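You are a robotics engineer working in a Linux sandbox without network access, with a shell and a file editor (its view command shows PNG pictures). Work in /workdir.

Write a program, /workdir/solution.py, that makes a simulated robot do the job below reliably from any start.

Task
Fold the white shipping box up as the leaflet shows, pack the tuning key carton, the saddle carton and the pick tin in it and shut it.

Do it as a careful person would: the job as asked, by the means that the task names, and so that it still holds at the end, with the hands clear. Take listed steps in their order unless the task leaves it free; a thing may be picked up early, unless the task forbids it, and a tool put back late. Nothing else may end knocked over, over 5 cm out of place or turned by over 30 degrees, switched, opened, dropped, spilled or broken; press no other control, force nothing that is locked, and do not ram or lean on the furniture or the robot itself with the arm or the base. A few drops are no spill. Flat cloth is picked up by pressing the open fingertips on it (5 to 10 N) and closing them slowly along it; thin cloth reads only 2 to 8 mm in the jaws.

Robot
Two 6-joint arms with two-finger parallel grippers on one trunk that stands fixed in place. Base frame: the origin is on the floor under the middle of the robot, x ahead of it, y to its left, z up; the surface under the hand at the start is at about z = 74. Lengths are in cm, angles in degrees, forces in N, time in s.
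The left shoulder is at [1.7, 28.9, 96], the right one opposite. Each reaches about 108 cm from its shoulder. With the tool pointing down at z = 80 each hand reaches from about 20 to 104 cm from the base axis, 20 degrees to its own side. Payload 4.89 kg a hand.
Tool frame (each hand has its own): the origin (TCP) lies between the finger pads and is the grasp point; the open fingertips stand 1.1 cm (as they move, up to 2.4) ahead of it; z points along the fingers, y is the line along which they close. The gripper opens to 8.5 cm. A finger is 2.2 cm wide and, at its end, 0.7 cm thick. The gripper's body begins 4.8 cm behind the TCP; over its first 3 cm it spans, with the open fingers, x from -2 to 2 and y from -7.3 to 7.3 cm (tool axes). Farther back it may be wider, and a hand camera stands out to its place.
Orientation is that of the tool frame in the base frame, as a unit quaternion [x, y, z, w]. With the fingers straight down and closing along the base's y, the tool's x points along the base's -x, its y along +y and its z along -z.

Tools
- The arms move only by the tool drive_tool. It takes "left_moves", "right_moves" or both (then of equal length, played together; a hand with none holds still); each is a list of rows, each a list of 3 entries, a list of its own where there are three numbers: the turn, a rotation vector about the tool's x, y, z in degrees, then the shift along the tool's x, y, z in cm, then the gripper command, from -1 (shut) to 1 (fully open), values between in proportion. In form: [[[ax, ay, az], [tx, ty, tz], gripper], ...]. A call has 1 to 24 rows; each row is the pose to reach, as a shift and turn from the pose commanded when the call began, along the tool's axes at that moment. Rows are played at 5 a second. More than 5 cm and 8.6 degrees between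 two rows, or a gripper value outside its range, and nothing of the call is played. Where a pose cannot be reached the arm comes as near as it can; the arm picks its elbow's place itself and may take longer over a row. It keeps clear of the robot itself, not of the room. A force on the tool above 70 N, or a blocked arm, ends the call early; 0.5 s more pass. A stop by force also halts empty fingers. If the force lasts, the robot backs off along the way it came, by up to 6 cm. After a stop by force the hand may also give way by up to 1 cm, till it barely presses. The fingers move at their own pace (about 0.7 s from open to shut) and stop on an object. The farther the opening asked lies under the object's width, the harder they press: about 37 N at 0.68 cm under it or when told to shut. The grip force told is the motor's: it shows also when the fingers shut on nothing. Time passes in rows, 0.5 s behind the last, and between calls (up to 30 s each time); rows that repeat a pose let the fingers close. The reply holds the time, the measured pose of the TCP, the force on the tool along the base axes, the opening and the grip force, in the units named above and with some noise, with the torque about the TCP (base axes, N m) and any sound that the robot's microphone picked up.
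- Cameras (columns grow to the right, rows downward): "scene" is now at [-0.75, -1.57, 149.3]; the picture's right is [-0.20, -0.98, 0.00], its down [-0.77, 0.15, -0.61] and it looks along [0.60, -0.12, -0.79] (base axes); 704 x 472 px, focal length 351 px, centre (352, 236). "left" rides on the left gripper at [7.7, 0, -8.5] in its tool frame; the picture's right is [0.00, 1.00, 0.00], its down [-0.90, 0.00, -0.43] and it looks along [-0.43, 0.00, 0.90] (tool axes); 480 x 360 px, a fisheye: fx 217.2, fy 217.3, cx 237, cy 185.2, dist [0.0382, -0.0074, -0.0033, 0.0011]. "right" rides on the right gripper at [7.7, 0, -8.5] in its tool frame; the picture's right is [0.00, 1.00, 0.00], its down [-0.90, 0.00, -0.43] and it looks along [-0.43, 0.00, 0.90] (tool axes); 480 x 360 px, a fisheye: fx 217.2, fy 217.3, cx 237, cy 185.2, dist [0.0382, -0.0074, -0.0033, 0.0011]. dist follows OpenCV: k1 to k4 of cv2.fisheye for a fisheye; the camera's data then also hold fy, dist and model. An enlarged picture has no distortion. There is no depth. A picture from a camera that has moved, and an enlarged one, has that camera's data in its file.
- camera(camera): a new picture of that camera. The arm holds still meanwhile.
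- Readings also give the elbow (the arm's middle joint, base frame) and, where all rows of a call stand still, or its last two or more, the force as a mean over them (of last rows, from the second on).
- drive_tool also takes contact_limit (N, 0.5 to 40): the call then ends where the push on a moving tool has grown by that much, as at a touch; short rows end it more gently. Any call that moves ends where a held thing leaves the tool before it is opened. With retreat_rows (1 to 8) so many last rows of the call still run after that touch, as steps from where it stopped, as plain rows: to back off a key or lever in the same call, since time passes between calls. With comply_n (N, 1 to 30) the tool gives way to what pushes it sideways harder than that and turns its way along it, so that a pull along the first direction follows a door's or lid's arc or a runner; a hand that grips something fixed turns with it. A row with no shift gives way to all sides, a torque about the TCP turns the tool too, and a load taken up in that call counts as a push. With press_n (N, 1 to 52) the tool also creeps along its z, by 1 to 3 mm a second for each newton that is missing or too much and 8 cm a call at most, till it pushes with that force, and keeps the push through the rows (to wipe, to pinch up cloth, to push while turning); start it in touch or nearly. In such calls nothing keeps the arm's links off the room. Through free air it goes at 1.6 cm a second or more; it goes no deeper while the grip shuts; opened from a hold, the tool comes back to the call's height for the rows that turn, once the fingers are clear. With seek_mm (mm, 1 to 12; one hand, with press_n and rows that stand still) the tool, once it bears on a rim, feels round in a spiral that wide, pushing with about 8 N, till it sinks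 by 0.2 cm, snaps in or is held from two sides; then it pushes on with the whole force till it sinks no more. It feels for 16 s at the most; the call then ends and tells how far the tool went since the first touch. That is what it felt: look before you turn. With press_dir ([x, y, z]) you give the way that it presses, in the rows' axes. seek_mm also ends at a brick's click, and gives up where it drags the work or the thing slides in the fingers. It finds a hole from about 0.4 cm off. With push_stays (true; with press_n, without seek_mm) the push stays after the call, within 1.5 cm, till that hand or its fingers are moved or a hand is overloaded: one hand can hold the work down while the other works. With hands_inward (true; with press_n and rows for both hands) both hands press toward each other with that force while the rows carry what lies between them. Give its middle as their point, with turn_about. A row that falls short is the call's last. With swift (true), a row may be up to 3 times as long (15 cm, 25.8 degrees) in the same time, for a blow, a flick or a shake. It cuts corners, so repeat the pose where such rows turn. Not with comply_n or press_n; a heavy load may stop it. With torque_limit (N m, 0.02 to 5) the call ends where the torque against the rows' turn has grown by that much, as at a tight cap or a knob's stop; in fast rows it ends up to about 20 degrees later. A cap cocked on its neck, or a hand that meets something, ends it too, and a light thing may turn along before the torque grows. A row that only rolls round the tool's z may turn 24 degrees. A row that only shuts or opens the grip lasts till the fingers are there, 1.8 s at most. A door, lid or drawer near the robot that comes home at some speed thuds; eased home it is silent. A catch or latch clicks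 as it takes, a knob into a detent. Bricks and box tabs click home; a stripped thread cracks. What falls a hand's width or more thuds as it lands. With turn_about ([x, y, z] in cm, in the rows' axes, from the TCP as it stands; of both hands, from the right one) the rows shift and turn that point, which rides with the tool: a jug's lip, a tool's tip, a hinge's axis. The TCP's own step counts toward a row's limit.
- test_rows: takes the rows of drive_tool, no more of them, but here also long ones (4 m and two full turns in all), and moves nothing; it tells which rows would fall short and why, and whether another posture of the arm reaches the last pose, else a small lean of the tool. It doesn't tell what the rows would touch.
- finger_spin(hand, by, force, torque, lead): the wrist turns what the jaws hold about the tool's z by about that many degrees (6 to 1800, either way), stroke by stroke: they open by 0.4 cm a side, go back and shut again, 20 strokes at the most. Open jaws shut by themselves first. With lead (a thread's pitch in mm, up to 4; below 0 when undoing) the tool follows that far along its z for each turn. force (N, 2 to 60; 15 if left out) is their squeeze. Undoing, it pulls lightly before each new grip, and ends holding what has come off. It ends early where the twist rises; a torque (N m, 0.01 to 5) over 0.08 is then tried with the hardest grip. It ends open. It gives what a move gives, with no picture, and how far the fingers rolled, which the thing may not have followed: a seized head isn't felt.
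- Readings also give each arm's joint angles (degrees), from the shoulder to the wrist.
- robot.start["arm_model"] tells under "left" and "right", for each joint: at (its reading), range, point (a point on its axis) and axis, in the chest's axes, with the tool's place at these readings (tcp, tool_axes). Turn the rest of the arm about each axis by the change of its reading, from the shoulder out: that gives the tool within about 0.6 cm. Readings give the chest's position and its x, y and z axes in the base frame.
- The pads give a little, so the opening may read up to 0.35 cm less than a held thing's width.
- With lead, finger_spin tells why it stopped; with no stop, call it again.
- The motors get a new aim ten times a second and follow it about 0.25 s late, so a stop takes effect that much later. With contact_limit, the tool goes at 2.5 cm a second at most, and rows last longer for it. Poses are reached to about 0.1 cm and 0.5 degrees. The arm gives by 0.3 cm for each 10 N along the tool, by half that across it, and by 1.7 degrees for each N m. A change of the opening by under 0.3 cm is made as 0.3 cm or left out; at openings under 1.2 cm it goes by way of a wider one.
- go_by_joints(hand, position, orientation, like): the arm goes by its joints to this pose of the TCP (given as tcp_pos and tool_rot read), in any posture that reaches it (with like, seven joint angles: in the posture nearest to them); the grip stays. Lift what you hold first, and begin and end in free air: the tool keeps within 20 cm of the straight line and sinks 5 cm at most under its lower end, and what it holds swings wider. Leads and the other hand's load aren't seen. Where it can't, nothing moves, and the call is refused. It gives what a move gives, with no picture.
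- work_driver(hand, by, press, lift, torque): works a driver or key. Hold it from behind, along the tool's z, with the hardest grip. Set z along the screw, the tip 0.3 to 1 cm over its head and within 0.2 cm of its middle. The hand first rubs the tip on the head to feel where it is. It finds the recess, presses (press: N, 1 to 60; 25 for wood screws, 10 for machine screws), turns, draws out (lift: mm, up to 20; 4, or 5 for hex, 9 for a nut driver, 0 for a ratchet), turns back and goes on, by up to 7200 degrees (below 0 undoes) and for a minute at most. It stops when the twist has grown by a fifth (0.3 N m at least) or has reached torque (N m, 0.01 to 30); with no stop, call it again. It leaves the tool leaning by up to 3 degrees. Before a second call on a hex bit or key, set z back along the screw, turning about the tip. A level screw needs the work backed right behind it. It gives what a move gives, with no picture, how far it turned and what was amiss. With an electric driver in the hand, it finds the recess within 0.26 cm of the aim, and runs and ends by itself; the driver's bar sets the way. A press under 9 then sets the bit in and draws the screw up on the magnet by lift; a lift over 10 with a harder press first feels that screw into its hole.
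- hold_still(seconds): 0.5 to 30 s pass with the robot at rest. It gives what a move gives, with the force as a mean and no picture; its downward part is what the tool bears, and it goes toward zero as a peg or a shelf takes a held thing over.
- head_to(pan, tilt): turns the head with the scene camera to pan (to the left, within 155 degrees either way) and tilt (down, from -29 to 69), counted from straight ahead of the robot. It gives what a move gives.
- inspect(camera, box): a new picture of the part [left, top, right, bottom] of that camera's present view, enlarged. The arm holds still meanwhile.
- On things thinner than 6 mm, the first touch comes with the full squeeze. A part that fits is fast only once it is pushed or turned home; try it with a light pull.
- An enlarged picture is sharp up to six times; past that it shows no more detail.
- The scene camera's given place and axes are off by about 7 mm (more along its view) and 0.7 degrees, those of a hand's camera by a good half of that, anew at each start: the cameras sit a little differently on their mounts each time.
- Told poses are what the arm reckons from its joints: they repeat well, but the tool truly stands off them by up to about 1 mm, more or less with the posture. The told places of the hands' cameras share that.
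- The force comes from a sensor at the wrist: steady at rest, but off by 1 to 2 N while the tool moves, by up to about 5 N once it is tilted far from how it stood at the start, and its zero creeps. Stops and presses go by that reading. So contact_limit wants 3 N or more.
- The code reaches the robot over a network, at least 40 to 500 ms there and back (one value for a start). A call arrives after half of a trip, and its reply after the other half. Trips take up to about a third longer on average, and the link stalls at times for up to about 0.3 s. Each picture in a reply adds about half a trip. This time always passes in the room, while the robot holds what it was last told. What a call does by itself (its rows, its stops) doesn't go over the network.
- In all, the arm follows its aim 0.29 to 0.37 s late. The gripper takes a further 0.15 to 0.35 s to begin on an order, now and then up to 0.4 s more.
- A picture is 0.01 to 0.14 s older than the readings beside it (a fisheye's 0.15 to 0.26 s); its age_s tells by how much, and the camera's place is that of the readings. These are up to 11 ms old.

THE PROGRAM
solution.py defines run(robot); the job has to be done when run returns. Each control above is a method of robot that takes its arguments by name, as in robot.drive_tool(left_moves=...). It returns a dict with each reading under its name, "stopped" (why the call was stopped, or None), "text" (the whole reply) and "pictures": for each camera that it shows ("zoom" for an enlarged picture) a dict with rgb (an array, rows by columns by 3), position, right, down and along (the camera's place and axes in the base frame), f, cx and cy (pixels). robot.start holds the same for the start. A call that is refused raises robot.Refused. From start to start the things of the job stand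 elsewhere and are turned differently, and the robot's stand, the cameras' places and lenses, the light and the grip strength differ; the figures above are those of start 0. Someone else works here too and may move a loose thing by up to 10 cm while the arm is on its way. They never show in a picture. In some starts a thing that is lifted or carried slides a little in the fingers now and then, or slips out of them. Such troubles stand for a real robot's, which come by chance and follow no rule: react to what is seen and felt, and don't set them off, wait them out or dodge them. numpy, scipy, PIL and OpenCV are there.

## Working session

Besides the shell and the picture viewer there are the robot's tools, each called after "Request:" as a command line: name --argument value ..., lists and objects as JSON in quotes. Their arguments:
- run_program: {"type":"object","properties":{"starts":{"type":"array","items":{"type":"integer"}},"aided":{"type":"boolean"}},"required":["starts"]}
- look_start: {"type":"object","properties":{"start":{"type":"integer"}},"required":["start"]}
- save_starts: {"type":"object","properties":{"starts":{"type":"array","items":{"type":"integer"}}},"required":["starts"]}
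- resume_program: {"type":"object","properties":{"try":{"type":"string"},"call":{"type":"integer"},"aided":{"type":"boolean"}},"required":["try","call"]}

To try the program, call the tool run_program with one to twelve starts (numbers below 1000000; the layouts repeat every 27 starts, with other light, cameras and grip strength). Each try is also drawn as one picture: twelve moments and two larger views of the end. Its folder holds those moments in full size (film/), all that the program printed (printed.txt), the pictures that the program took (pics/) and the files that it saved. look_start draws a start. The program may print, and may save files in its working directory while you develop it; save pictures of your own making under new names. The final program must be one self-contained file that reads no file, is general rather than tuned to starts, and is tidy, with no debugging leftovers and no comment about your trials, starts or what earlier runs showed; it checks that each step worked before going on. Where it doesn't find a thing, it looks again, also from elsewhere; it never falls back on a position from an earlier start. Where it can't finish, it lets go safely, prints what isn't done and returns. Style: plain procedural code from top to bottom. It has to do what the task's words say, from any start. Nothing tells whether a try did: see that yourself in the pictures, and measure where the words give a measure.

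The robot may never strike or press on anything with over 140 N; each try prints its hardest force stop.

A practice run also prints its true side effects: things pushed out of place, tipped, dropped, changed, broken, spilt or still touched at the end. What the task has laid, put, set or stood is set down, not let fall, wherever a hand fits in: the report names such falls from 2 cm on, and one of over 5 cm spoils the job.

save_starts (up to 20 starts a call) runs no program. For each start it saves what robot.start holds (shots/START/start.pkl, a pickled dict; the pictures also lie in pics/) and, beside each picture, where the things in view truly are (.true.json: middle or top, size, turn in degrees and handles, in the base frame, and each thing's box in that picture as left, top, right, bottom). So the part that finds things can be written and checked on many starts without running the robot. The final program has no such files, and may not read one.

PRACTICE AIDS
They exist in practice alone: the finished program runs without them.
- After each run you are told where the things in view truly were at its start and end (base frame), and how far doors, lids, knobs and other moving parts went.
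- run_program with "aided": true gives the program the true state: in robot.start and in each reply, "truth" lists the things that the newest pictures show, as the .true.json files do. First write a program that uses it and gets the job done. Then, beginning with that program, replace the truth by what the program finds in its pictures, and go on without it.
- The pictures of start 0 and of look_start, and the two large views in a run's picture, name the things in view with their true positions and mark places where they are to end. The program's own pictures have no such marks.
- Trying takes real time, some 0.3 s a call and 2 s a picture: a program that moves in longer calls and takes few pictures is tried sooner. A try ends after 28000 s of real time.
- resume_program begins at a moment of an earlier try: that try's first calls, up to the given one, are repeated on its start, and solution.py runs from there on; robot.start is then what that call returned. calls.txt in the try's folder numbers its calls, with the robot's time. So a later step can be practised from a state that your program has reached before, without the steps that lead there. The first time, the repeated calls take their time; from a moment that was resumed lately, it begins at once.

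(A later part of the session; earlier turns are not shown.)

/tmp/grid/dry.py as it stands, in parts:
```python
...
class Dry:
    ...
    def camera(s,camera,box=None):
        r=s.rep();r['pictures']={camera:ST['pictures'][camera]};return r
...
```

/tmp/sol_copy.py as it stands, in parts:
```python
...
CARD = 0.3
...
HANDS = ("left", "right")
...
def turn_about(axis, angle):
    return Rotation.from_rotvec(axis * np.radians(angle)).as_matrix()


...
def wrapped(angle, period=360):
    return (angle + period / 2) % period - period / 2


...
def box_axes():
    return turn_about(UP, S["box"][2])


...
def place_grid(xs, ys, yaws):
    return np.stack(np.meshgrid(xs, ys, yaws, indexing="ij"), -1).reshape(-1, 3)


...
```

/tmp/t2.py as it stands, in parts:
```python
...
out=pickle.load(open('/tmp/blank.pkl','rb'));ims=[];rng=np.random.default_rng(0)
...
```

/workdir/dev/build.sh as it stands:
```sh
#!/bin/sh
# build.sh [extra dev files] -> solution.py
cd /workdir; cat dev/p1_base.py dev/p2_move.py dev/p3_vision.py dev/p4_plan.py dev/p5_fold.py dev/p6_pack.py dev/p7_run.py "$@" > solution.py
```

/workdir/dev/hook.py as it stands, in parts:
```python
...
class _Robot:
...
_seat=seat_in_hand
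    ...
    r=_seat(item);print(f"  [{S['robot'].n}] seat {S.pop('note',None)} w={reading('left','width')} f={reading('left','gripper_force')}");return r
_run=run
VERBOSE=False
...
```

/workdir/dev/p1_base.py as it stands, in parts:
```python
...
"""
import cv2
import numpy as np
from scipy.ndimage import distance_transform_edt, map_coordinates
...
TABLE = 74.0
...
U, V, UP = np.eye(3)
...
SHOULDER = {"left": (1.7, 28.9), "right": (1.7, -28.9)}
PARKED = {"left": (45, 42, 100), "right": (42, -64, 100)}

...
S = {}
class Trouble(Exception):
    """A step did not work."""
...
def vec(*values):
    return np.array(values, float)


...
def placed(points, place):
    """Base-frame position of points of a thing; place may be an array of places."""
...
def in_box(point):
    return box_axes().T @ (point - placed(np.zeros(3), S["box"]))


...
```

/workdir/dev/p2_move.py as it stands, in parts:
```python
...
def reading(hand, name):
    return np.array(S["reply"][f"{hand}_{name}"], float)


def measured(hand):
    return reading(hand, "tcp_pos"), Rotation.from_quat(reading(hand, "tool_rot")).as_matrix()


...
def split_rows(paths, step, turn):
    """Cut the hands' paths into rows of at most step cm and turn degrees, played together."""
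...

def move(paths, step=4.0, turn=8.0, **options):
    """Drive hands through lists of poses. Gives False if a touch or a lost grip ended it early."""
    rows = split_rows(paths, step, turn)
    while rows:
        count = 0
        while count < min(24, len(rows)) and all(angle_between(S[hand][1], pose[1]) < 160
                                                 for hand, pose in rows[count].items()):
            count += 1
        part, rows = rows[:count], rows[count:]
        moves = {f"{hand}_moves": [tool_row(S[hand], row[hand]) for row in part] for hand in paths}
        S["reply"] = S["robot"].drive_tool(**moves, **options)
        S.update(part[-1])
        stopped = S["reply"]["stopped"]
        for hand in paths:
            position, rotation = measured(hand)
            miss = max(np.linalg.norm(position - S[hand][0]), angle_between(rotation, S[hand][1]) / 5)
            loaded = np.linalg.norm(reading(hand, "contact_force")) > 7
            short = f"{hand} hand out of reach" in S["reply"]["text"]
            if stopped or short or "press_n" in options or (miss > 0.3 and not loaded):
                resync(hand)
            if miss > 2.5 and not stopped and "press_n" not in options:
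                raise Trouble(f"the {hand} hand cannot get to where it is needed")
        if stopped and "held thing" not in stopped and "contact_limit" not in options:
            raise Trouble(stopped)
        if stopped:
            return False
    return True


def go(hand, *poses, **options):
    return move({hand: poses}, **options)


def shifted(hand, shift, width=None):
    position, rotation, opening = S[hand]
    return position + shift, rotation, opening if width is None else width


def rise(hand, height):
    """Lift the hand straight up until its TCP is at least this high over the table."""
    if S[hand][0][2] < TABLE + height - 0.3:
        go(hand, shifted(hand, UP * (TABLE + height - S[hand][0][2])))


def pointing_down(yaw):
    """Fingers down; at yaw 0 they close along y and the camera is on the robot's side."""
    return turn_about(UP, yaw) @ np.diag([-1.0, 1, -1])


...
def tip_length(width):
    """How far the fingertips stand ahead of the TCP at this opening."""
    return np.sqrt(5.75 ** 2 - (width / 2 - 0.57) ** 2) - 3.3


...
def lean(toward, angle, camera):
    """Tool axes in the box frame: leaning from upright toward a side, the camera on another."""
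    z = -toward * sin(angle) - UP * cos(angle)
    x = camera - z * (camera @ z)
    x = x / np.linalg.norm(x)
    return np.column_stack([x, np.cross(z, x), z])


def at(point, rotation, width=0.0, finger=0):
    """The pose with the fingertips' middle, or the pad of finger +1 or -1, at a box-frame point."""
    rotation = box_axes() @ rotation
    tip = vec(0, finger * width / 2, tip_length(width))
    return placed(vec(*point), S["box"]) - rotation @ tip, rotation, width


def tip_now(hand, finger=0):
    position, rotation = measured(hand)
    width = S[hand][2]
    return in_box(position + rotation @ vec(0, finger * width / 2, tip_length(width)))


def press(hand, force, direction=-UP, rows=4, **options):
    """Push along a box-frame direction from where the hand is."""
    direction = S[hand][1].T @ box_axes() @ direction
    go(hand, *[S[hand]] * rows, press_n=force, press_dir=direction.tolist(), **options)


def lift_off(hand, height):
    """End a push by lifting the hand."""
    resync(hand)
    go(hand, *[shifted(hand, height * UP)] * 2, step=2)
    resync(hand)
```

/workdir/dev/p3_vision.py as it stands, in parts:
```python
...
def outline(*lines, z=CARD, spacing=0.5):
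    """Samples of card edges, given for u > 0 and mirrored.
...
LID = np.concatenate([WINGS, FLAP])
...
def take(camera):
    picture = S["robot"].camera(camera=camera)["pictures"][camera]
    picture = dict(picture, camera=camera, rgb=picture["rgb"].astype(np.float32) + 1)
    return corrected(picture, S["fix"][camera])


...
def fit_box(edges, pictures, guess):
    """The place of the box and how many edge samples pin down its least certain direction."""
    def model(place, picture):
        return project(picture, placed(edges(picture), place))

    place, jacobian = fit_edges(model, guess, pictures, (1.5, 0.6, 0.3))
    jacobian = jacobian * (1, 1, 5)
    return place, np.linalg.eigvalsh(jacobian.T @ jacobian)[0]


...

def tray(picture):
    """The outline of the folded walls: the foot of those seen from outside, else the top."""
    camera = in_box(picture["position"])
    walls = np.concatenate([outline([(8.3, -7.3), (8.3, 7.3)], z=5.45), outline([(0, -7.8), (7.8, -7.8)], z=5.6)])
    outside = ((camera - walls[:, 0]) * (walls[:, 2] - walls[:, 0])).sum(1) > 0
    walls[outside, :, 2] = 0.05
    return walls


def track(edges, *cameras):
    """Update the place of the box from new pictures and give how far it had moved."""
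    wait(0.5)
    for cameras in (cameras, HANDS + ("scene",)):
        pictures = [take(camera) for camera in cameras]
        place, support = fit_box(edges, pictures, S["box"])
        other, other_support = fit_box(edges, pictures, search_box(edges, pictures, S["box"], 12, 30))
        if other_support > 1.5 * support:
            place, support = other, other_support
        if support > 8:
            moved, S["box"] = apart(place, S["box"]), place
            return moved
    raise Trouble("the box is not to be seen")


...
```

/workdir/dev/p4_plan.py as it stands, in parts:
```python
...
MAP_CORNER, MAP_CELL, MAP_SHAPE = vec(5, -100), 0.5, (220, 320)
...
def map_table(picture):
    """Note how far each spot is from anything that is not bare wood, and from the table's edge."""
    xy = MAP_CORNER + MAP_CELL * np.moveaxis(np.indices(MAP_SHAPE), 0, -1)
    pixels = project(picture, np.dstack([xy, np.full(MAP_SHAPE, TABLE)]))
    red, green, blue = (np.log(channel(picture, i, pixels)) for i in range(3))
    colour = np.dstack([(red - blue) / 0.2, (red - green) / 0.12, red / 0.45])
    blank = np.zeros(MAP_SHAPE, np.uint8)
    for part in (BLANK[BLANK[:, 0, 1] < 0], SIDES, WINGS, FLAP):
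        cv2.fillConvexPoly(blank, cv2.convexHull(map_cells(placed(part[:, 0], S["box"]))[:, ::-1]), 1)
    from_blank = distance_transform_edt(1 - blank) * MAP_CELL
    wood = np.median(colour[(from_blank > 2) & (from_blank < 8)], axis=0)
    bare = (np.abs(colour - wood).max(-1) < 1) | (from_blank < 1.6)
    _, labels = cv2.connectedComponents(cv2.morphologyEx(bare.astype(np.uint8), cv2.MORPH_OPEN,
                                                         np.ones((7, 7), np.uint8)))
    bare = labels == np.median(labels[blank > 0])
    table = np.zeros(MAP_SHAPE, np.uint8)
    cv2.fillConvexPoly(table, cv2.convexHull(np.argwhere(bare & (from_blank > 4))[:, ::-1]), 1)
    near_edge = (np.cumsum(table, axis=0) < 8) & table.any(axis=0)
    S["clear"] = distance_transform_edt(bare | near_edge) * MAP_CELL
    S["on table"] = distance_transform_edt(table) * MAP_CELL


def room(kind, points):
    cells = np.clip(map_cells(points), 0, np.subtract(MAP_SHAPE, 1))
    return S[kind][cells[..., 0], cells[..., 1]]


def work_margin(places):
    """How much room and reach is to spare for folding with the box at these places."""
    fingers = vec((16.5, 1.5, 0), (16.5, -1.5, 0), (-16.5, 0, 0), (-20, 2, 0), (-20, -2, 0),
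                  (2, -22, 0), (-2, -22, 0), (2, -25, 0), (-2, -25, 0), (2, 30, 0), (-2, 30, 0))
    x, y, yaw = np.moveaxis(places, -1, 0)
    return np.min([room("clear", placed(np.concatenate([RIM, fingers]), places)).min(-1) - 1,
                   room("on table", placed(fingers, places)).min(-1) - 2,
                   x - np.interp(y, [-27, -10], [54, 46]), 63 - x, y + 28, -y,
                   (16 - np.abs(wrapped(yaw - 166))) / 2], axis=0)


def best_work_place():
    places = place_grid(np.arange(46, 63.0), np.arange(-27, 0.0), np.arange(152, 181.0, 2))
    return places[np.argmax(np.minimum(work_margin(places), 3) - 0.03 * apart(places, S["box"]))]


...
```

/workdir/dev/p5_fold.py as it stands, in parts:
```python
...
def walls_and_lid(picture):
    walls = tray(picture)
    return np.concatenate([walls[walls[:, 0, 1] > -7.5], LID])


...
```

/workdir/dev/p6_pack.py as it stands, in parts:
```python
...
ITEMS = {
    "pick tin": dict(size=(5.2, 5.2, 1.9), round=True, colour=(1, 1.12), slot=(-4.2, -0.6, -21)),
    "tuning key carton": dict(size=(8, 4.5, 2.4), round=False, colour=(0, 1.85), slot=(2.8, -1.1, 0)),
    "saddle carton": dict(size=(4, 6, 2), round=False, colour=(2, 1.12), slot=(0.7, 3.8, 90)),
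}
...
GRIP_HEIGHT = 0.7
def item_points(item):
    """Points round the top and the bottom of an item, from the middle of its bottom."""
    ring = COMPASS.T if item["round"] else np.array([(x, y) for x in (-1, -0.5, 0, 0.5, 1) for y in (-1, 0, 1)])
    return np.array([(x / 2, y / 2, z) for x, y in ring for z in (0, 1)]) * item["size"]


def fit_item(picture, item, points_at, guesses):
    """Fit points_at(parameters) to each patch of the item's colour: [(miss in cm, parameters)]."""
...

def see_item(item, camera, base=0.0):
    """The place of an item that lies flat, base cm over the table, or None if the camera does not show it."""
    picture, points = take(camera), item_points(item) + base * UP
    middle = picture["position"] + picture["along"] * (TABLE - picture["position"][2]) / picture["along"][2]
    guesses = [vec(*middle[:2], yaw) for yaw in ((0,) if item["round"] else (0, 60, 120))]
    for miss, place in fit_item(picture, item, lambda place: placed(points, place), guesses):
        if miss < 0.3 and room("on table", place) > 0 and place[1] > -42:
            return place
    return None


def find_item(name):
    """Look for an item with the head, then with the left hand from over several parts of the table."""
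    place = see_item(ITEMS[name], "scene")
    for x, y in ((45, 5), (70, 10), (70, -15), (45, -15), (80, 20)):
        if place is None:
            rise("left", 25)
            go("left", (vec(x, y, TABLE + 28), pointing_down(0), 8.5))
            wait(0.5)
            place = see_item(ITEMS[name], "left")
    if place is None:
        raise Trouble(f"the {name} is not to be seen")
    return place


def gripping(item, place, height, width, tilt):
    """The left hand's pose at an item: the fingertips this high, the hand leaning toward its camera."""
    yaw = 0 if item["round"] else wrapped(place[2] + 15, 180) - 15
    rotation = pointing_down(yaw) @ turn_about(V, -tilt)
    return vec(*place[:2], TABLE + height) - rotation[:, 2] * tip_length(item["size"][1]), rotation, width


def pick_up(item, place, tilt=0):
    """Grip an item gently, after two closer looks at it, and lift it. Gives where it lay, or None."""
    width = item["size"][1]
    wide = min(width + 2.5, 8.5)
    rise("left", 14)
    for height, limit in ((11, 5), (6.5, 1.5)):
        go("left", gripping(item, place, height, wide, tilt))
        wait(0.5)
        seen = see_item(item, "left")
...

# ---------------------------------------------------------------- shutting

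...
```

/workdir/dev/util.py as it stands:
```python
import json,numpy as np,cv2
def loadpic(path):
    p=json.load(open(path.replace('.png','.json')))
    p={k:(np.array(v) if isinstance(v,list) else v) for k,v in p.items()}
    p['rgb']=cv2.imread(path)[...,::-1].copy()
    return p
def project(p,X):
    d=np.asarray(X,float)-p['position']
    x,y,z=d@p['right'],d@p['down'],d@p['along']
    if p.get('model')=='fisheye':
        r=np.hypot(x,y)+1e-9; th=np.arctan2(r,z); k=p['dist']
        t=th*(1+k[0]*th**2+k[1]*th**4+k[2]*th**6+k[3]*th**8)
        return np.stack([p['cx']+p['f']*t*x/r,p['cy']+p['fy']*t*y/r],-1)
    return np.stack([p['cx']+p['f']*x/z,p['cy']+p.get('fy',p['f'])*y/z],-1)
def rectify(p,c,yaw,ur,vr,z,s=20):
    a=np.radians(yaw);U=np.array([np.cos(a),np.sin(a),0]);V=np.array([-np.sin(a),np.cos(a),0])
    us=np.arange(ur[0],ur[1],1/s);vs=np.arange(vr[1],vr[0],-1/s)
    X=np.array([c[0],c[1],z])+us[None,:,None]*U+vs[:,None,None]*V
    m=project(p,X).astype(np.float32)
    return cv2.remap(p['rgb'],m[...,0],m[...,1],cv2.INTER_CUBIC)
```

View /tmp/a.png

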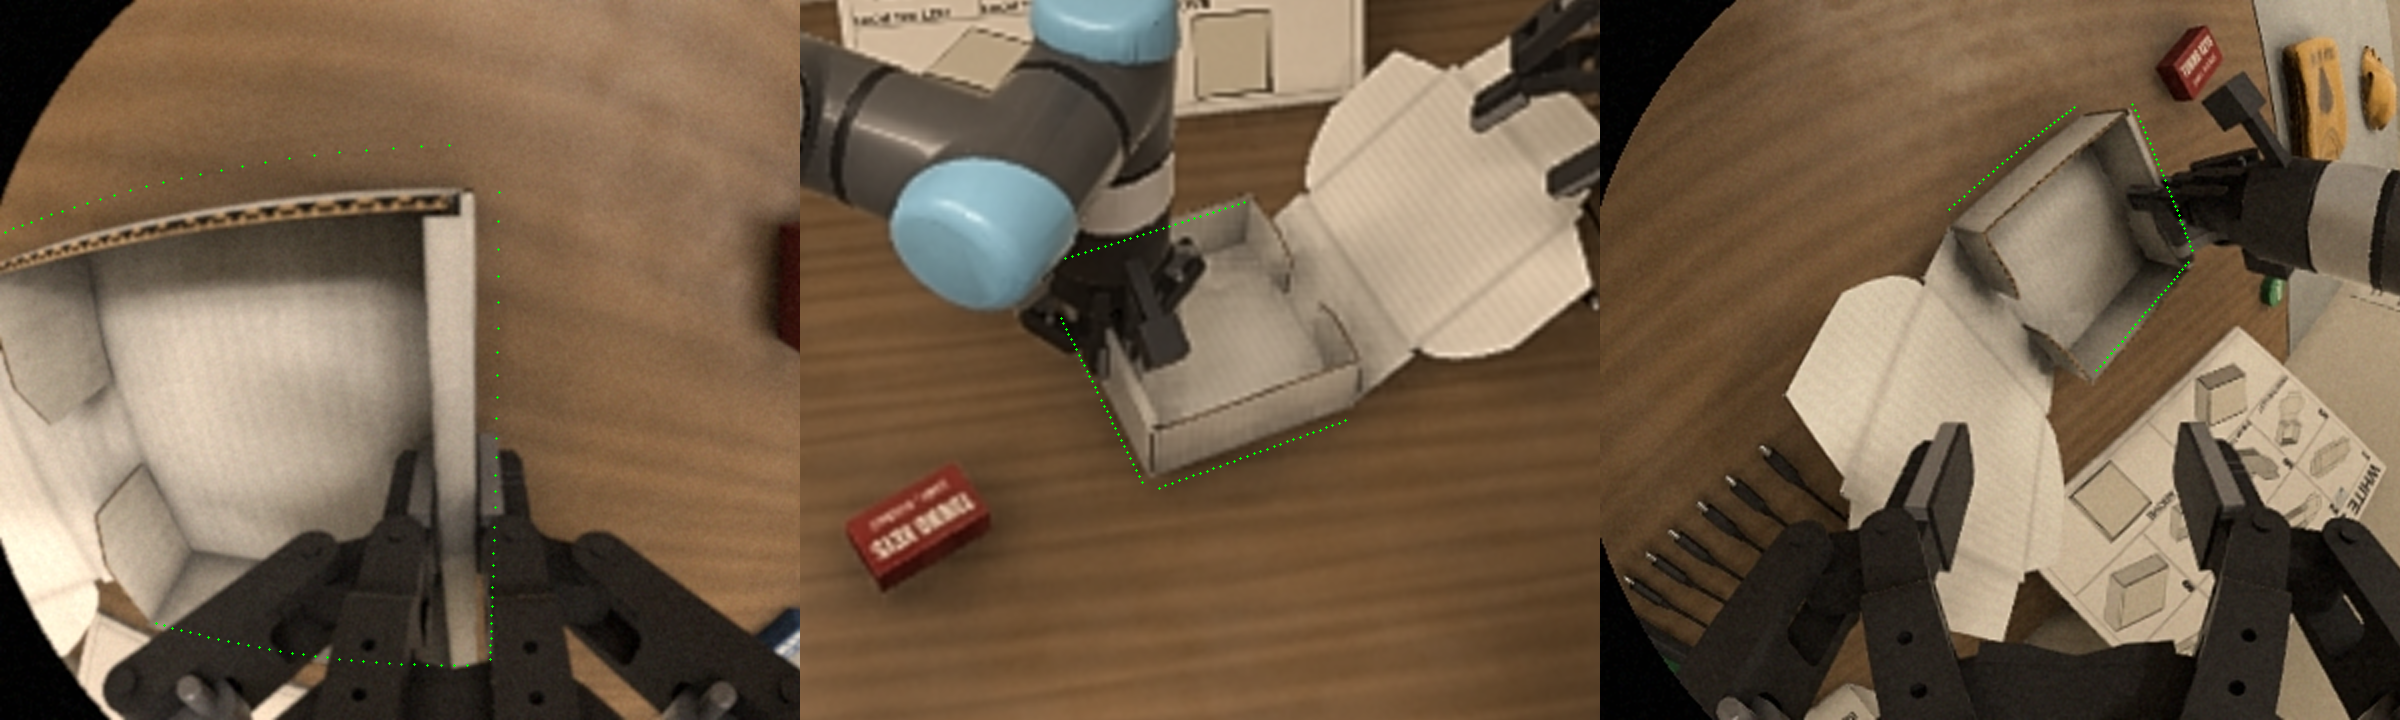

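```bash
cd /workdir && grep -il click runs/*/printed.txt; grep -i -B3 -A4 click runs/023*/printed.txt | cut -c1-260; for r in 035_start1 035_start20 036_start1 037_start1 037_start6 037_start8; do echo $r; grep -i -e click -e 'front wall' runs/$r/printed.txt | cut -c1-200; done; sed -n '/def roll/,/^def [a-qs-z]/p' dev/steps_033.py | head -60; grep -n "def " dev/steps_033.py
```

```text
runs/023_start11/printed.txt
runs/038_start1/printed.txt
    box [54.4, -26.6, 74.1] yaw 173.0 tilt 0 inner wall=55.4 wall top=98.0 front wall=90.4 right front ear=89.9 left front ear=89.9 right back ear=87.2 left back ear=83.4 right side=90.0 left side=90.0 
 | l tip[ 0.   -7.28  1.49] F[0.3 4.9 5.9] w1.0 | r tip[0.17 3.14 0.75] F[ 0.5  2.6 25.9] w1.5  
    box [54.4, -26.4, 74.1] yaw 173.0 tilt 0 inner wall=100.3 front wall=89.7 wall top=80.1 right front ear=89.6 left front ear=89.6 right back ear=87.2 left back ear=83.4 right side=90.0 left side=90.0 
 | l tip[-0.   -7.29  1.48] F[0.2 2.5 6. ] w1.0 | r tip[0.17 3.14 0.75] F[ 0.4  2.3 25.2] w1.5   heard: click, click
    box [54.4, -26.4, 74.1] yaw 173.0 tilt 0 inner wall=100.2 front wall=89.7 wall top=80.3 right front ear=89.6 left front ear=89.6 right back ear=87.2 left back ear=83.4 right side=90.0 left side=90.0 
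 | l tip[-0.02 -7.4   9.95] F[-0.   0.1 -0.2] w2.6 | r tip[0.17 3.13 0.75] F[ 0.6  2.2 25.7] w1.5  
    box [54.4, -26.4, 74.1] yaw 173.0 tilt 0 right back ear=87.2 left back ear=83.4 wall top=80.3 right side=90.0 inner wall=98.8 left side=90.0 front wall=89.6 right front ear=89.6 left front ear=89.6 
 | l tip[-0.02 -7.4   9.95] F[-0.   0.1 -0.2] w2.6 | r tip[0.17 3.13 0.75] F[ 0.6  2.2 25.7] w1.5  
035_start1
035_start20
036_start1
037_start1
037_start6
037_start8
def roll_over(h='left'):
    refresh()
    e=V(0,-1,0)
    def pose(s,z,lam,w):
        R=lean(e,lam,V(1,0,0));return P((0,-7.65-s,z),R,w,-np.sign(R[:,1]@e))
    def at(f):
        r=np.interp(f,[0,90,150],[3.6,3.5,4.4]);lam=np.interp(f,[0,60,90,150],[30,25,22,0])
        d=V(-sin(f),cos(f));t=V(-cos(f),-sin(f));a=V(sin(lam),cos(lam));b=V(-cos(lam),sin(lam))
        k=max((a*0,b*.3,b*.72+a*.6),key=lambda q:q@t)
        p=V(-.66*sin(f/2),5.47+.66*cos(f/2))+d*r-t*.15-k
        w=4.6 if f<85 else (.25-p[0])/cos(lam)
        return pose(p[0],p[1],lam,w)
    go(h,[shift(h,S['B']@V(0,-1,5)),pose(13,6,35,0),pose(13,.4,35,0)],step=2)
    go(h,[pose(11,.4,35,0),pose(10,.9,35,0)]+[pose(9.3*cos(a),9.3*sin(a),35,0) for a in range(15,50,5)],step=.5);print(bforce(h));snap(half=50)
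    go(h,[pose(9.2*cos(a),9.2*sin(a),33,np.interp(a,[50,85],[0,4.6])) for a in range(50,91,5)]+[at(f) for f in range(30,61,6)]);print(bforce(h));snap(half=50)
    go(h,[at(f) for f in np.linspace(60,155,23)]);bstat('155');snap(half=50)
    go(h,[pose(.2-w,1.3,0,w) for w in(2.4,2,1.6,1.2,.8,.8,.8)]);bstat();snap(half=50)
    p=pose(-.33,1.3,0,0);go(h,[p]*4);bstat();snap(half=50)
    if S['r'][h+'_width']>1.2:
        go(h,[(p[0]+UP*z,)+p[1:] for z in(.2,.4,.6,.6,.3,0,0)]);bstat();snap(half=50)
    go(h,[pose(-1.6,1.5,0,2.6)]*3+[pose(-1.6,10,0,2.6)],step=2);bstat();snap(half=50)
def grab_front(h='left'):
3:def sin(a): return np.sin(np.radians(a))
4:def cos(a): return np.cos(np.radians(a))
5:def V(*a): return np.array(a,float)
6:def lean(toward,deg,cam):
10:def P(p,R,w=0,side=0):
13:def here(h,side=0):
15:def bforce(h): return S['B'].T@force(h)
16:def go(h,path,**kw): return move(**{h:path},**kw)
17:def press(h,n,d=(0,0,-1),rows=4,stay=True):
20:def reach(R,n): return np.max(TIP@R.T@n)
21:def hold(h,u,v,R,w=3,n=25,up=9):
25:def release(h,up=9):
27:def edge_lift(h,H,e,L,cam,upto=42):
29:    def at(r,z): return P(H*[1,1,0]+e*r+UP*z,R,w,side)
37:def tip_path(H,e,n,L,R,angs,s=1.6):
45:def fold_side(h,sg,upto=160):
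51:    def at(a):
55:def fold_ear(h,su,sv,upto=145):
57:    def at(a,dz=0):
63:def refresh():
65:def drag(h,poses):
72:def upright(sv=1): return lean(V(0,sv,0),0,V(0,sv,0))
73:def park(h):
76:def sides():
83:def back_ears():
88:def front_ears():
93:def front_wall(h='left'):
95:    def at(s,z): return P((0,-7.65-s,z),R,w,side)
101:    def arc(a,dr=0): return at(s0-5.55+(5.5+dr)*cos(a),z0+(5.5+dr)*sin(a))
104:def roll_over(h='left'):
107:    def pose(s,z,lam,w):
109:    def at(f):
125:def grab_front(h='left'):
128:def carry(x,y,a,h='left'):
131:def ang(name,default=0):
135:def dirv(a): return V(0,cos(a),sin(a))
136:def lid_hinge(b): return V(0,7.65,.15)+5.3*dirv(b)
137:def flap_hinge(b,l): return lid_hinge(b)+14.3*dirv(b+l)
138:def on_flap(b,l,g,w,out=0):
140:def lid_up(h='right'):
142:    def at(s,z): return P((0,7.65+s,z),R,w,side)
148:    def arc(a,dr=0):
152:    def low(a): return at(19.6+4.45*cos(a)+.15*sin(a),z0+.12+4.45*(sin(a)-sin(15)))
159:def fold_wing(sg,upto=153,tau=40,h='right'):
162:    def at(a,w,out=0):
169:def lidpose():
174:def fold_flap(upto=100,low=32,h='right'):
177:    def at(a,w=0,out=0):
182:def on_lid(b,l,s,phi):
185:def side_look():
187:def hold_top():
190:def lid_over(upto=55):
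196:def straddle(l,w=8.4):
203:def shut():
211:    def tuck(l,g,d=3.3):
```

```bash
cd /workdir && cat dev/e.py && cat dev/dry2.py && python3 - <<'EOF'
import re
def sub(f,a,b,n=1):
    s=open(f).read();assert s.count(a)>=1,(f,a);open(f,'w').write(s.replace(a,b) if n==0 else s.replace(a,b,n))
sub('dev/p1_base.py','import cv2\n','import re\n\nimport cv2\n')
sub('dev/p1_base.py','PARKED =','REACH_CENTRE = {"left": (0, 44.7), "right": (0, -44.7)}\nPARKED =')
sub('dev/p2_move.py','''def move(paths, step=4.0, turn=8.0, **options):
    """Drive hands through lists of poses. Gives False if a touch or a lost grip ended it early."""''','''def move(paths, step=4.0, turn=8.0, carrying=False, **options):
    """Drive hands through lists of poses. Gives False if a touch or a lost load ended it early."""''')
sub('dev/p2_move.py','''        if stopped and "held thing" not in stopped and "contact_limit" not in options:
            raise Trouble(stopped)
        if stopped:
            return False
    return True
''','''        if stopped and "held thing" in stopped and not carrying:
            row = re.search(r"row (\\d+)", stopped)
            rows = part[int(row[1]) - 1 if row else -1:] + rows
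            rows = split_rows({hand: [row[hand] for row in rows] for hand in paths}, step, turn)
        elif stopped and ("held thing" in stopped or "contact_limit" in options):
            return False
        elif stopped:
            raise Trouble(stopped)
    return True
''')
sub('dev/p2_move.py','''def rise(hand, height):
    """Lift the hand straight up until its TCP is at least this high over the table."""
    if S[hand][0][2] < TABLE + height - 0.3:
        go(hand, shifted(hand, UP * (TABLE + height - S[hand][0][2])))
''','''def spare_reach(hand, points):
    """How much farther than these points the hand can go while it stands upright near the table."""
    return 97 - np.linalg.norm(points[..., :2] - REACH_CENTRE[hand], axis=-1)


def rise(hand, height):
    """Lift the hand until its TCP is at least this high over the table, drawing it in if it is far out."""
    position = S[hand][0]
    if position[2] < TABLE + height - 0.3:
        inward = (REACH_CENTRE[hand] - position[:2]) * max(0, 6 - spare_reach(hand, position)) / 97
        go(hand, shifted(hand, vec(*inward, TABLE + height - position[2])))
''')
sub('dev/p3_vision.py','jacobian * (1, 1, 5)','jacobian * (1, 1, 12)')
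s=open('dev/p3_vision.py').read()
a=s.index('def tray(picture):');b=s.index('def track(')
s=s[:a]+'''def tray(picture, front=True):
    """The outline of the folded walls: the foot of those seen from outside, the top of those seen from inside."""
    sides = outline([(8.1, -7.3), (8.1, 7.3)], z=5.45), outline([(8.25, -7.3), (8.25, 7.3)], z=0.15)
    fronts = outline([(0, -7.7), (7.8, -7.7)], z=5.6), outline([(0, -7.6), (7.8, -7.6)], z=0.15)
    samples = []
    for (top, foot), grazing in ((sides, 5), (fronts, 0))[:1 + front]:
        outside = 10 * ((in_box(picture["position"]) - top[:, 0]) * (top[:, 2] - top[:, 0])).sum(1)
        samples += [top[outside < -grazing], foot[outside > 1]]
    return np.concatenate(samples)


'''+s[b:]
open('dev/p3_vision.py','w').write(s)
sub('dev/p5_fold.py','''    walls = tray(picture)
    return np.concatenate([walls[walls[:, 0, 1] > -7.5], LID])''','''    return np.concatenate([tray(picture, front=False), LID])''')
sub('dev/p4_plan.py','''                   x - np.interp''','''                   spare_reach("left", placed(vec(-11, -13, 0), places)),
                   x - np.interp''')
sub('dev/p4_plan.py','''    S["on table"] =''','''    large = cv2.morphologyEx(table * ~bare, cv2.MORPH_OPEN, np.ones((20, 20), np.uint8))
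    S["from large things"] = distance_transform_edt(1 - large) * MAP_CELL
    S["on table"] =''')
sub('dev/p4_plan.py','''from anything that is not bare wood, and from the table's edge."""''','''from anything that is not bare wood, from large things and from the table's edge."""''')
EOF
cat /tmp/t2.py
```

```text
def run(robot):
    robot=_Robot(robot);S.update(robot=robot,reply=robot.start)
    for hand in HANDS: S[hand] = (*measured(hand), float(reading(hand, "width")))
    survey()
    global VERBOSE;VERBOSE=True
    b=S['box'].copy()
    for c in HANDS+('scene',):
        if c!='scene': go(c,at((0,5,14),box_axes().T@pointing_down(30)))
        track(lying(BLANK),c)
        if c!='scene': park(c)
"""dry2.py stage x y yaw ... : kinematic dry run of the tidy program with perception stubbed"""
import sys,numpy as np
sys.path.insert(0,'/workdir');sys.path.insert(0,'/workdir/dev')
import solution as s,dry
dry.Dry.where=lambda self:'>'.join(f'{f.name}:{f.lineno}' for f in __import__('traceback').extract_stack() if 'solution' in f.filename and f.name not in('move','go','run','persist'))
def persist(what,step,*a): step(*a)
s.persist=persist;s.track=lambda *a:0;s.card_pinched=lambda h:True;s.take=lambda c:None;s.room=lambda k,p:np.full(p.shape[:-1],9.)
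_r=s.reading
s.reading=lambda h,n:1. if n=='width' else _r(h,n)
s.Trouble=type('T',(Exception,),{})
_hf=s.hold_floor
def setup(box):
    d=dry.Dry(box);s.S.clear();s.S.update(robot=d,reply=d.start,box=np.array(box,float))
    for h in s.HANDS: s.S[h]=(*s.measured(h),8.5)
    s.move({h:[(s.vec(*s.PARKED[h]),s.pointing_down(0),8.5)] for h in s.HANDS});return d
def report(d,tag,lim=2):
    bad=[(k,a,b) for k,(a,b) in d.worst.items() if not(k[0]=='arms' and a>lim)]
    print(tag,f't={d.t:.0f} calls={d.n}');seen=set()
    for k,a,b in sorted(bad,key=lambda r:r[1]):
        key=(k[0],tuple(x.split(':')[0] for x in k[1].split('>')))
        if key not in seen: seen.add(key);print(f'   {k[0]} {a:.1f} {b} @{k[1]}')
if __name__=='__main__':
    v=[float(x) for x in sys.argv[2:]]
    for box in zip(v[0::3],v[1::3],v[2::3]):
        d=setup(box)
        try: exec(sys.argv[1],vars(s))
        except s.Trouble as e: print('TROUBLE',e,d.where())
        report(d,box)
import sys,json,pickle,time
exec(''.join(open(f'/workdir/dev/{f}.py').read() for f in('p1_base','p3_vision','p4_plan')))
np.set_printoptions(precision=1,suppress=True,linewidth=200)
out=pickle.load(open('/tmp/blank.pkl','rb'));ims=[];rng=np.random.default_rng(0)
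for n in [int(a) for a in sys.argv[1:]] or range(27):
    s=pickle.load(open(f'/workdir/shots/{n}/start.pkl','rb'));p=s['pictures']['scene'];p=dict(p,rgb=p['rgb'].astype(np.float32)+1)
    S['box']=out[n];map_table(p);g=best_work_place();o=f"{n} {S['box']} -> {g} m={work_margin(g):.1f} "
    xy = MAP_CORNER + MAP_CELL * np.moveaxis(np.indices(MAP_SHAPE), 0, -1);pix=project(p,np.dstack([xy,np.full(MAP_SHAPE,TABLE)]))
    im=np.dstack([channel(p,i,pix) for i in(2,1,0)]).astype(np.uint8);im[S['clear']==0]=im[S['clear']==0]//2+np.uint8([0,0,100]);im[(S['on table']>0)&(S['on table']<.8)]=(255,0,0)
    t0=time.time();k=0;mc=9
    while work_margin(S['box'])<min(1,work_margin(g)-1) and k<9:
        v,d=plan_drag(g);k+=1;o+=f'({v:.0f}:{np.linalg.norm(d):.0f})'
        a=placed(vec(0,v,0),S['box']);d=d*(1+.08*rng.normal());cv2.arrowedLine(im,tuple(map_cells(a)[::-1].tolist()),tuple(map_cells(a[:2]+d)[::-1].tolist()),(0,255,255))
        for i in range(10): S['box']=dragged(S['box'],v,d/10);mc=min(mc,room('clear',placed(RIM,S['box'])).min())
    for c in map_cells(placed(BLANK[:,0],S['box'])): im[c[0],c[1]]=(0,255,0)
    print(o,f"end m={work_margin(S['box']):.1f} minclear {mc:.1f} {time.time()-t0:.1f}s")
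    im=im[::-1,::-1].copy();cv2.putText(im,str(n),(3,20),0,.7,(255,255,255),2);ims.append(im)
while len(ims)%5: ims.append(ims[0]*0)
cv2.imwrite('/tmp/a.png',np.vstack([np.hstack(ims[i:i+5]) for i in range(0,len(ims),5)]))
```

```bash
cd /workdir && python3 - <<'EOF'
s=open('dev/p6_pack.py').read()
a=s.index('def see_item(');b=s.index('# ---------------------------------------------------------------- shutting')
s=s[:a]+'''def see_item(item, camera, base=0.0):
    """The place of an item that lies flat, base cm over the table, or None if the camera does not show it."""
    wait(0.5)
    picture, points = take(camera), item_points(item) + base * UP
    middle = picture["position"] + picture["along"] * (TABLE - picture["position"][2]) / picture["along"][2]
    guesses = [vec(*middle[:2], yaw) for yaw in ((0,) if item["round"] else (0, 60, 120))]
    for miss, place in fit_item(picture, item, lambda place: placed(points, place), guesses):
        distance = np.linalg.norm(placed(np.zeros(3), place) - picture["position"])
        if miss < min(0.02 * distance, 1.5) and room("on table", place) > 0 and place[1] > -42:
            return place
    return None


def find_item(name):
    """Look for an item with the left hand: where the head saw it, then over several parts of the table."""
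    rough = see_item(ITEMS[name], "scene")
    spots = [(45, 10), (72, 12), (70, -15), (45, -15), (82, 20)]
    if rough is not None:
        spots.insert(0, (min(rough[0], 80), rough[1]))
    for x, y in spots:
        rise("left", 20)
        go("left", (vec(x, y, TABLE + 26), pointing_down(0), 8.5))
        place = see_item(ITEMS[name], "left")
        if place is not None:
            return place
    raise Trouble(f"the {name} is not to be seen")


def hard_to_take(places):
    """Whether the upright left hand cannot reach these places or would brush the leaflet there."""
    return (spare_reach("left", places) < 2) | (room("from large things", places) < 10)


def gripping(item, place, height, width, tilt):
    """The left hand's pose at an item, the fingertips this high. A tilted hand leans toward its shoulder."""
    if tilt:
        yaw = -30 if item["round"] else np.clip(wrapped(place[2] + 35, 180) - 35, -65, -15)
    else:
        yaw = 0 if item["round"] else wrapped(place[2] + 15, 180) - 15
    rotation = pointing_down(yaw) @ turn_about(V, -tilt)
    return vec(*place[:2], TABLE + height) - rotation[:, 2] * tip_length(item["size"][1]), rotation, width


def grip_item(item, place, tilt=0):
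    """Grip an item gently, after two closer looks at it. Gives where it lies, or None."""
    width = item["size"][1]
    wide = min(width + 2.2, 8.5)
    for height, limit in ((11, 6), (6.5, 1.5)):
        go("left", gripping(item, place, height, wide, tilt))
        seen = see_item(item, "left")
        if seen is None or np.linalg.norm(seen[:2] - place[:2]) > limit:
            return None
        place = vec(*seen[:2], place[2] + wrapped(seen[2] - place[2], 180))
    go("left", gripping(item, place, 4, wide, tilt), step=2)
    if go("left", gripping(item, place, GRIP_HEIGHT, wide, tilt), step=1, contact_limit=4):
        go("left", *[gripping(item, place, GRIP_HEIGHT, width - 0.35, tilt)] * 4)
        if reading("left", "gripper_force") > 5:
            return place
    go("left", *[shifted("left", 0, wide)] * 3, shifted("left", 8 * UP, wide), step=2)
    return None


def carry(*poses, **options):
    return go("left", *poses, carrying=True, **options)


def set_down(item, pose_at):
    """Lower the held item by pose_at(height) until it touches, then open a little and lift the hand."""
    if carry(pose_at(0.5), step=0.5, contact_limit=4):
        carry(pose_at(-1.2), step=0.12, contact_limit=3)
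    loose = item["size"][1] + 0.7
    go("left", *[shifted("left", 0, loose)] * 4, shifted("left", 9 * UP, loose), step=1.5)


def fetch(item, place):
    """Take an item with the hand leaning back, and set it down on a free spot where it is easy to take."""
    along, across, height = item["size"]
    if abs(wrapped(place[2] + 35, 180)) > 45 + 2 * (along - across):
        item, place = dict(item, size=(across, along, height)), place + (0, 0, 90)
    place = grip_item(item, place, 25)
    if place is None:
        return
    spots = place_grid(np.arange(40, 85.0), np.arange(-20, 25.0), [place[2]])
    free = np.minimum(room("clear", spots), np.linalg.norm(spots[:, :2] - S["box"][:2], axis=1) - 13)
    spot = spots[np.argmax(np.minimum(free, 7) - 0.05 * np.linalg.norm(spots - place, axis=1)
                           - 10 * hard_to_take(spots + (3, -1, 0)))]

    def over(point, height):
        return gripping(item, point, GRIP_HEIGHT + height, S["left"][2], 25)

    if carry(over(place, 3.5), step=2) and carry(over(spot, 3.5), step=3):
        set_down(item, lambda height: over(spot, height))


def seat_in_hand(item, values):
    """The middle of the item's bottom and its axes in the tool frame, given how it has slid and tipped."""
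    axes = turn_about(V, values[2]) @ np.diag([1.0, -1, -1])
    middle = vec(values[0], 0, values[1] + tip_length(item["size"][1]) + GRIP_HEIGHT - item["size"][2] / 2)
    return middle - axes[:, 2] * item["size"][2] / 2, axes


def see_in_hand(item):
    """How far the item has slid along the tool's x and z and tipped about its y; NaN if it is gone."""
    def points_at(values):
        bottom, axes = seat_in_hand(item, values)
        return position + (bottom + item_points(item) @ axes.T) @ rotation.T

    wait(0.5)
    position, rotation = measured("left")
    fits = fit_item(take("left"), item, points_at, [np.zeros(3)])
    if fits and fits[0][0] < 0.3 and np.all(np.abs(fits[0][1]) < (3.5, 2.5, 60)):
        return fits[0][1]
    return np.full(3, np.nan)


def over_slot(item, slid, height):
    """The left hand's pose that holds the item level, this high over its place on the box floor."""
    u, v, turn = item["slot"]
    bottom, axes = seat_in_hand(item, slid)
    rotation = box_axes() @ turn_about(UP, turn) @ axes.T
    return placed(vec(u, v, CARD + height), S["box"]) - rotation @ bottom, rotation, S["left"][2]


def put_in_box(item):
    """Lift the gripped item over the box and lower it into its place, watching how it sits in the fingers."""
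    gripped, slid = np.nan_to_num(see_in_hand(item)), np.zeros(3)
    if not carry(shifted("left", 7 * UP), step=2):
        return
    for height in (7, 6.5, 2.8):
        if not carry(over_slot(item, slid, height), step=3 if height == 7 else 1,
                     **({} if height > 6 else {"contact_limit": 4})):
            break
        slid = see_in_hand(item) - gripped
        if np.isnan(slid).any():
            return
        if height == 7:
            track(tray, "left", "scene")
    set_down(item, lambda height: over_slot(item, slid, height))


def is_packed(item):
    """Whether the left camera shows the item inside the box, clear of the walls."""
    rise("left", 14)
    go("left", at((-2, 0, 17), lean(V, 0, U), 8.5))
    track(tray, "left")
    place = see_item(item, "left", CARD)
    if place is None:
        return False
    corners = np.array([in_box(point) for point in placed(item_points(item), place)])
    return bool(np.all(np.abs(corners[:, :2] - (0, 0.4)) < (7.5, 6.8)))


def pack(name):
    """Pick an item up, carry it over the box and set it down in its place."""
    item, place = ITEMS[name], find_item(name)
    if hard_to_take(place):
        fetch(item, place)
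        place = find_item(name)
    if hard_to_take(place) or grip_item(item, place) is None:
        return False
    put_in_box(item)
    return is_packed(item)


'''+s[b:]
s=s.replace('colour=(2, 1.12)','colour=(2, 1.08)')
open('dev/p6_pack.py','w').write(s)
h=open('dev/hook.py').read()
a=h.index('_seat=');b=h.index('_run=run')
h=h[:a]+'''_seat=see_in_hand
def see_in_hand(item):
    r=_seat(item);print(f"  [{S['robot'].n}] in hand {r} w={reading('left','width')} f={reading('left','gripper_force')}");return r
def resume(robot,box,fix,**k):
    robot=_Robot(robot);S.clear();S.update(robot=robot,reply=robot.start,box=vec(*box),fix={c:vec(*f) for c,f in zip(HANDS+('scene',),fix)},**k)
    for hand in HANDS: S[hand] = (*measured(hand), float(reading(hand, "width")))
    return robot
'''+h[b:]
open('dev/hook.py','w').write(h)
EOF
cat > /tmp/t5.py <<'EOF'
exec(open('/tmp/off.py').read())
import pickle,json
out=pickle.load(open('/tmp/blank.pkl','rb'))
wait=lambda s:None
for n in range(27):
    s=pickle.load(open(f'/workdir/shots/{n}/start.pkl','rb'));p=s['pictures']['scene'];p=dict(p,rgb=p['rgb'].astype(np.float32)+1)
    S['box']=out[n];map_table(p);g=best_work_place();take=lambda c:p
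    T={}
    for f in glob.glob(f'/workdir/shots/{n}/pics/*.true.json'):
        t=json.load(open(f));t=t if isinstance(t,list) else t.get('things',t);T.update({x['name']:x for x in t})
    o=f"{n} -> {g} m={work_margin(g):.1f} "
    for k,it in ITEMS.items():
        q=see_item(it,'scene');c=vec(*T[k]['centre'])
        o+=f"| {k[:4]} {'None' if q is None else round(np.linalg.norm(q[:2]-c[:2]),1)} big {room('from large things',c):.0f} {'HARD' if hard_to_take(c) else ''}"
    print(o)
EOF
python3 /tmp/t5.py; sed -n 195,220p runs/038_start20/calls.txt | tr '\n' ';'
```

```text
0 -> [ 52. -21. 162.] m=0.6 | pick None big 37 | tuni 0.1 big 30 | sadd 0.3 big 39 
1 -> [ 57. -16. 156.] m=2.0 | pick 1.2 big 11 | tuni 1.3 big 38 | sadd 1.2 big 18 
2 -> [ 60. -12. 156.] m=3.0 | pick 0.7 big 20 | tuni 0.7 big 42 | sadd None big 8 HARD
3 -> [ 59. -21. 158.] m=3.0 | pick 2.2 big 7 HARD| tuni 1.8 big 30 | sadd 1.9 big 16 
4 -> [ 54. -18. 156.] m=1.1 | pick 0.2 big 9 HARD| tuni 0.1 big 24 | sadd 0.3 big 13 
5 -> [ 49.  -5. 174.] m=2.6 | pick 0.8 big 15 | tuni 0.6 big 19 | sadd 1.3 big 5 HARD
6 -> [ 58. -21. 156.] m=3.0 | pick 1.1 big 11 | tuni 2.6 big 32 | sadd 1.0 big 25 
7 -> [ 55. -26. 160.] m=1.0 | pick 1.3 big 9 HARD| tuni 0.7 big 31 | sadd 1.5 big 19 
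8 -> [ 60. -26. 180.] m=0.1 | pick 0.9 big 13 HARD| tuni 0.3 big 37 | sadd 0.8 big 23 
9 -> [ 56. -25. 176.] m=2.9 | pick 0.9 big 10 HARD| tuni 0.9 big 33 | sadd 0.9 big 24 
10 -> [ 51. -14. 156.] m=3.0 | pick 0.8 big 12 | tuni 2.1 big 11 | sadd 0.8 big 27 
11 -> [ 55. -27. 162.] m=1.0 | pick 0.7 big 15 | tuni 0.8 big 35 | sadd 0.7 big 6 HARD
12 -> [ 56. -24. 156.] m=2.9 | pick 1.7 big 20 | tuni 1.5 big 41 | sadd 1.5 big 32 
13 -> [ 56. -12. 156.] m=3.0 | pick 1.5 big 11 | tuni 1.2 big 31 | sadd 1.5 big 21 
14 -> [ 60. -14. 166.] m=3.0 | pick 1.8 big 13 | tuni 1.7 big 35 | sadd 1.6 big 7 HARD
15 -> [ 60. -15. 172.] m=3.0 | pick 1.7 big 13 HARD| tuni 1.7 big 30 | sadd 1.9 big 14 
16 -> [ 58. -18. 156.] m=3.0 | pick 2.4 big 14 | tuni 2.0 big 33 | sadd 2.8 big 12 HARD
17 -> [ 53. -18. 156.] m=3.0 | pick 1.1 big 15 | tuni 1.1 big 25 | sadd 2.0 big 14 HARD
18 -> [ 53. -22. 158.] m=1.1 | pick 2.1 big 8 HARD| tuni 2.0 big 32 | sadd 2.2 big 21 
19 -> [ 57. -12. 156.] m=3.0 | pick 1.0 big 28 | tuni 1.0 big 18 | sadd 0.9 big 37 
20 -> [ 57. -20. 156.] m=3.0 | pick 1.2 big 7 HARD| tuni 1.0 big 20 | sadd 0.9 big 6 HARD
21 -> [ 59.  -3. 176.] m=3.0 | pick 1.6 big 8 HARD| tuni 1.5 big 26 | sadd 1.2 big 19 
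22 -> [ 50. -12. 158.] m=2.5 | pick 1.1 big 13 | tuni 1.1 big 43 | sadd 1.1 big 21 
23 -> [ 56. -25. 158.] m=2.8 | pick 1.0 big 16 | tuni 0.6 big 39 | sadd 0.7 big 10 HARD
24 -> [ 59.  -7. 168.] m=3.2 | pick 0.3 big 4 HARD| tuni 0.4 big 20 | sadd 0.6 big 35 
25 -> [ 52. -13. 156.] m=3.0 | pick 1.3 big 12 | tuni 1.3 big 25 | sadd 1.5 big 10 
26 -> [ 57. -22. 156.] m=3.0 | pick 0.6 big 62 | tuni 0.5 big 62 | sadd 1.1 big 53 HARD
195 317.8 s drive_tool;196 319.1 s drive_tool;197 320.8 s drive_tool;198 322.6 s drive_tool;199 323.5 s drive_tool;200 325.6 s drive_tool;201 330.9 s drive_tool;202 333.1 s drive_tool;203 334.4 s drive_tool;204 335.5 s hold_still;205 335.6 s camera;206 335.8 s camera;207 338.3 s drive_tool;208 343.6 s drive_tool;209 347.3 s drive_tool;210 352.7 s drive_tool;211 354.8 s drive_tool;212 356.2 s drive_tool;213 358.9 s drive_tool;214 361.2 s drive_tool;215 361.3 s camera;216 363.2 s drive_tool;217 366.3 s drive_tool;218 367.8 s drive_tool;219 368.9 s hold_still;220 369.0 s camera;
```

```bash
cd /workdir && python3 - <<'EOF'
def sub(f,a,b,n=1):
    s=open(f).read();assert s.count(a)>=1,(f,a);open(f,'w').write(s.replace(a,b,n))
sub('dev/p4_plan.py','large = cv2.morphologyEx(table * ~bare,','large = cv2.morphologyEx(table.max(axis=0) * ~bare,')
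EOF
python3 /tmp/t5.py | grep -E '^(26|8|5|0|24) '; cat > dev/e.py <<'EOF'
FIX20=([0.01,-0.07,0.19,0.19,0.08,-0.18],[-0.57,0.06,0.33,-0.04,-0.12,0.11],[-0.01,0.24,-0.45,-0.3,0.12,0.17])
def st(tag):
    S['robot'].camera(camera='scene')
    print(tag,' '.join(f"{k}={t['now']:.1f}" for k,t in T.items() if 'now' in t and ('wall' in k or 'front' in k)),tip_now('left'),box_axes().T@reading('left','contact_force'),reading('left','width'))
def run(robot):
    resume(robot,(49.4,-5.6,157),FIX20)
    st('start');print(T['box'])
    def inner_pad(out, up, tilt, width):
        rotation = lean(-V, tilt, U)
        return at((0, -7.65 - out, up), rotation, width, np.sign(rotation[:, 1] @ V))
    go("left", *[inner_pad(-0.33, 1.3, 0, 0)] * 4);st('pinch')
    go("left", *[inner_pad(-1.6, 1.5, 0, 2.6)] * 3, inner_pad(-1.6, 7, 0, 2.6), step=2);st('open')
    R=lean(-V,0,U)
    go('left',*[at((0,-7.3,7),R)]*3);go('left',at((0,-7.3,6.0),R),step=.5)
    for n in (5,10,20,30):
        press('left',n,rows=6);st(f'press {n}')
    lift_off('left',4);st('off')
EOF
dev/build.sh dev/hook.py dev/e.py
```

```text
0 -> [ 52. -21. 162.] m=0.6 | pick None big 4 HARD| tuni 0.1 big 17 | sadd 0.3 big 30 
5 -> [ 49.  -5. 174.] m=2.6 | pick 0.8 big 15 | tuni 0.6 big 19 | sadd 1.3 big 5 HARD
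8 -> [ 60. -26. 180.] m=0.1 | pick 0.9 big 12 HARD| tuni 0.3 big 26 | sadd 0.8 big 23 
24 -> [ 59.  -7. 168.] m=3.2 | pick 0.3 big 4 HARD| tuni 0.4 big 20 | sadd 0.6 big 26 
26 -> [ 57. -22. 156.] m=3.0 | pick 0.6 big 0 HARD| tuni 0.5 big 26 | sadd 1.1 big 0 HARD
```

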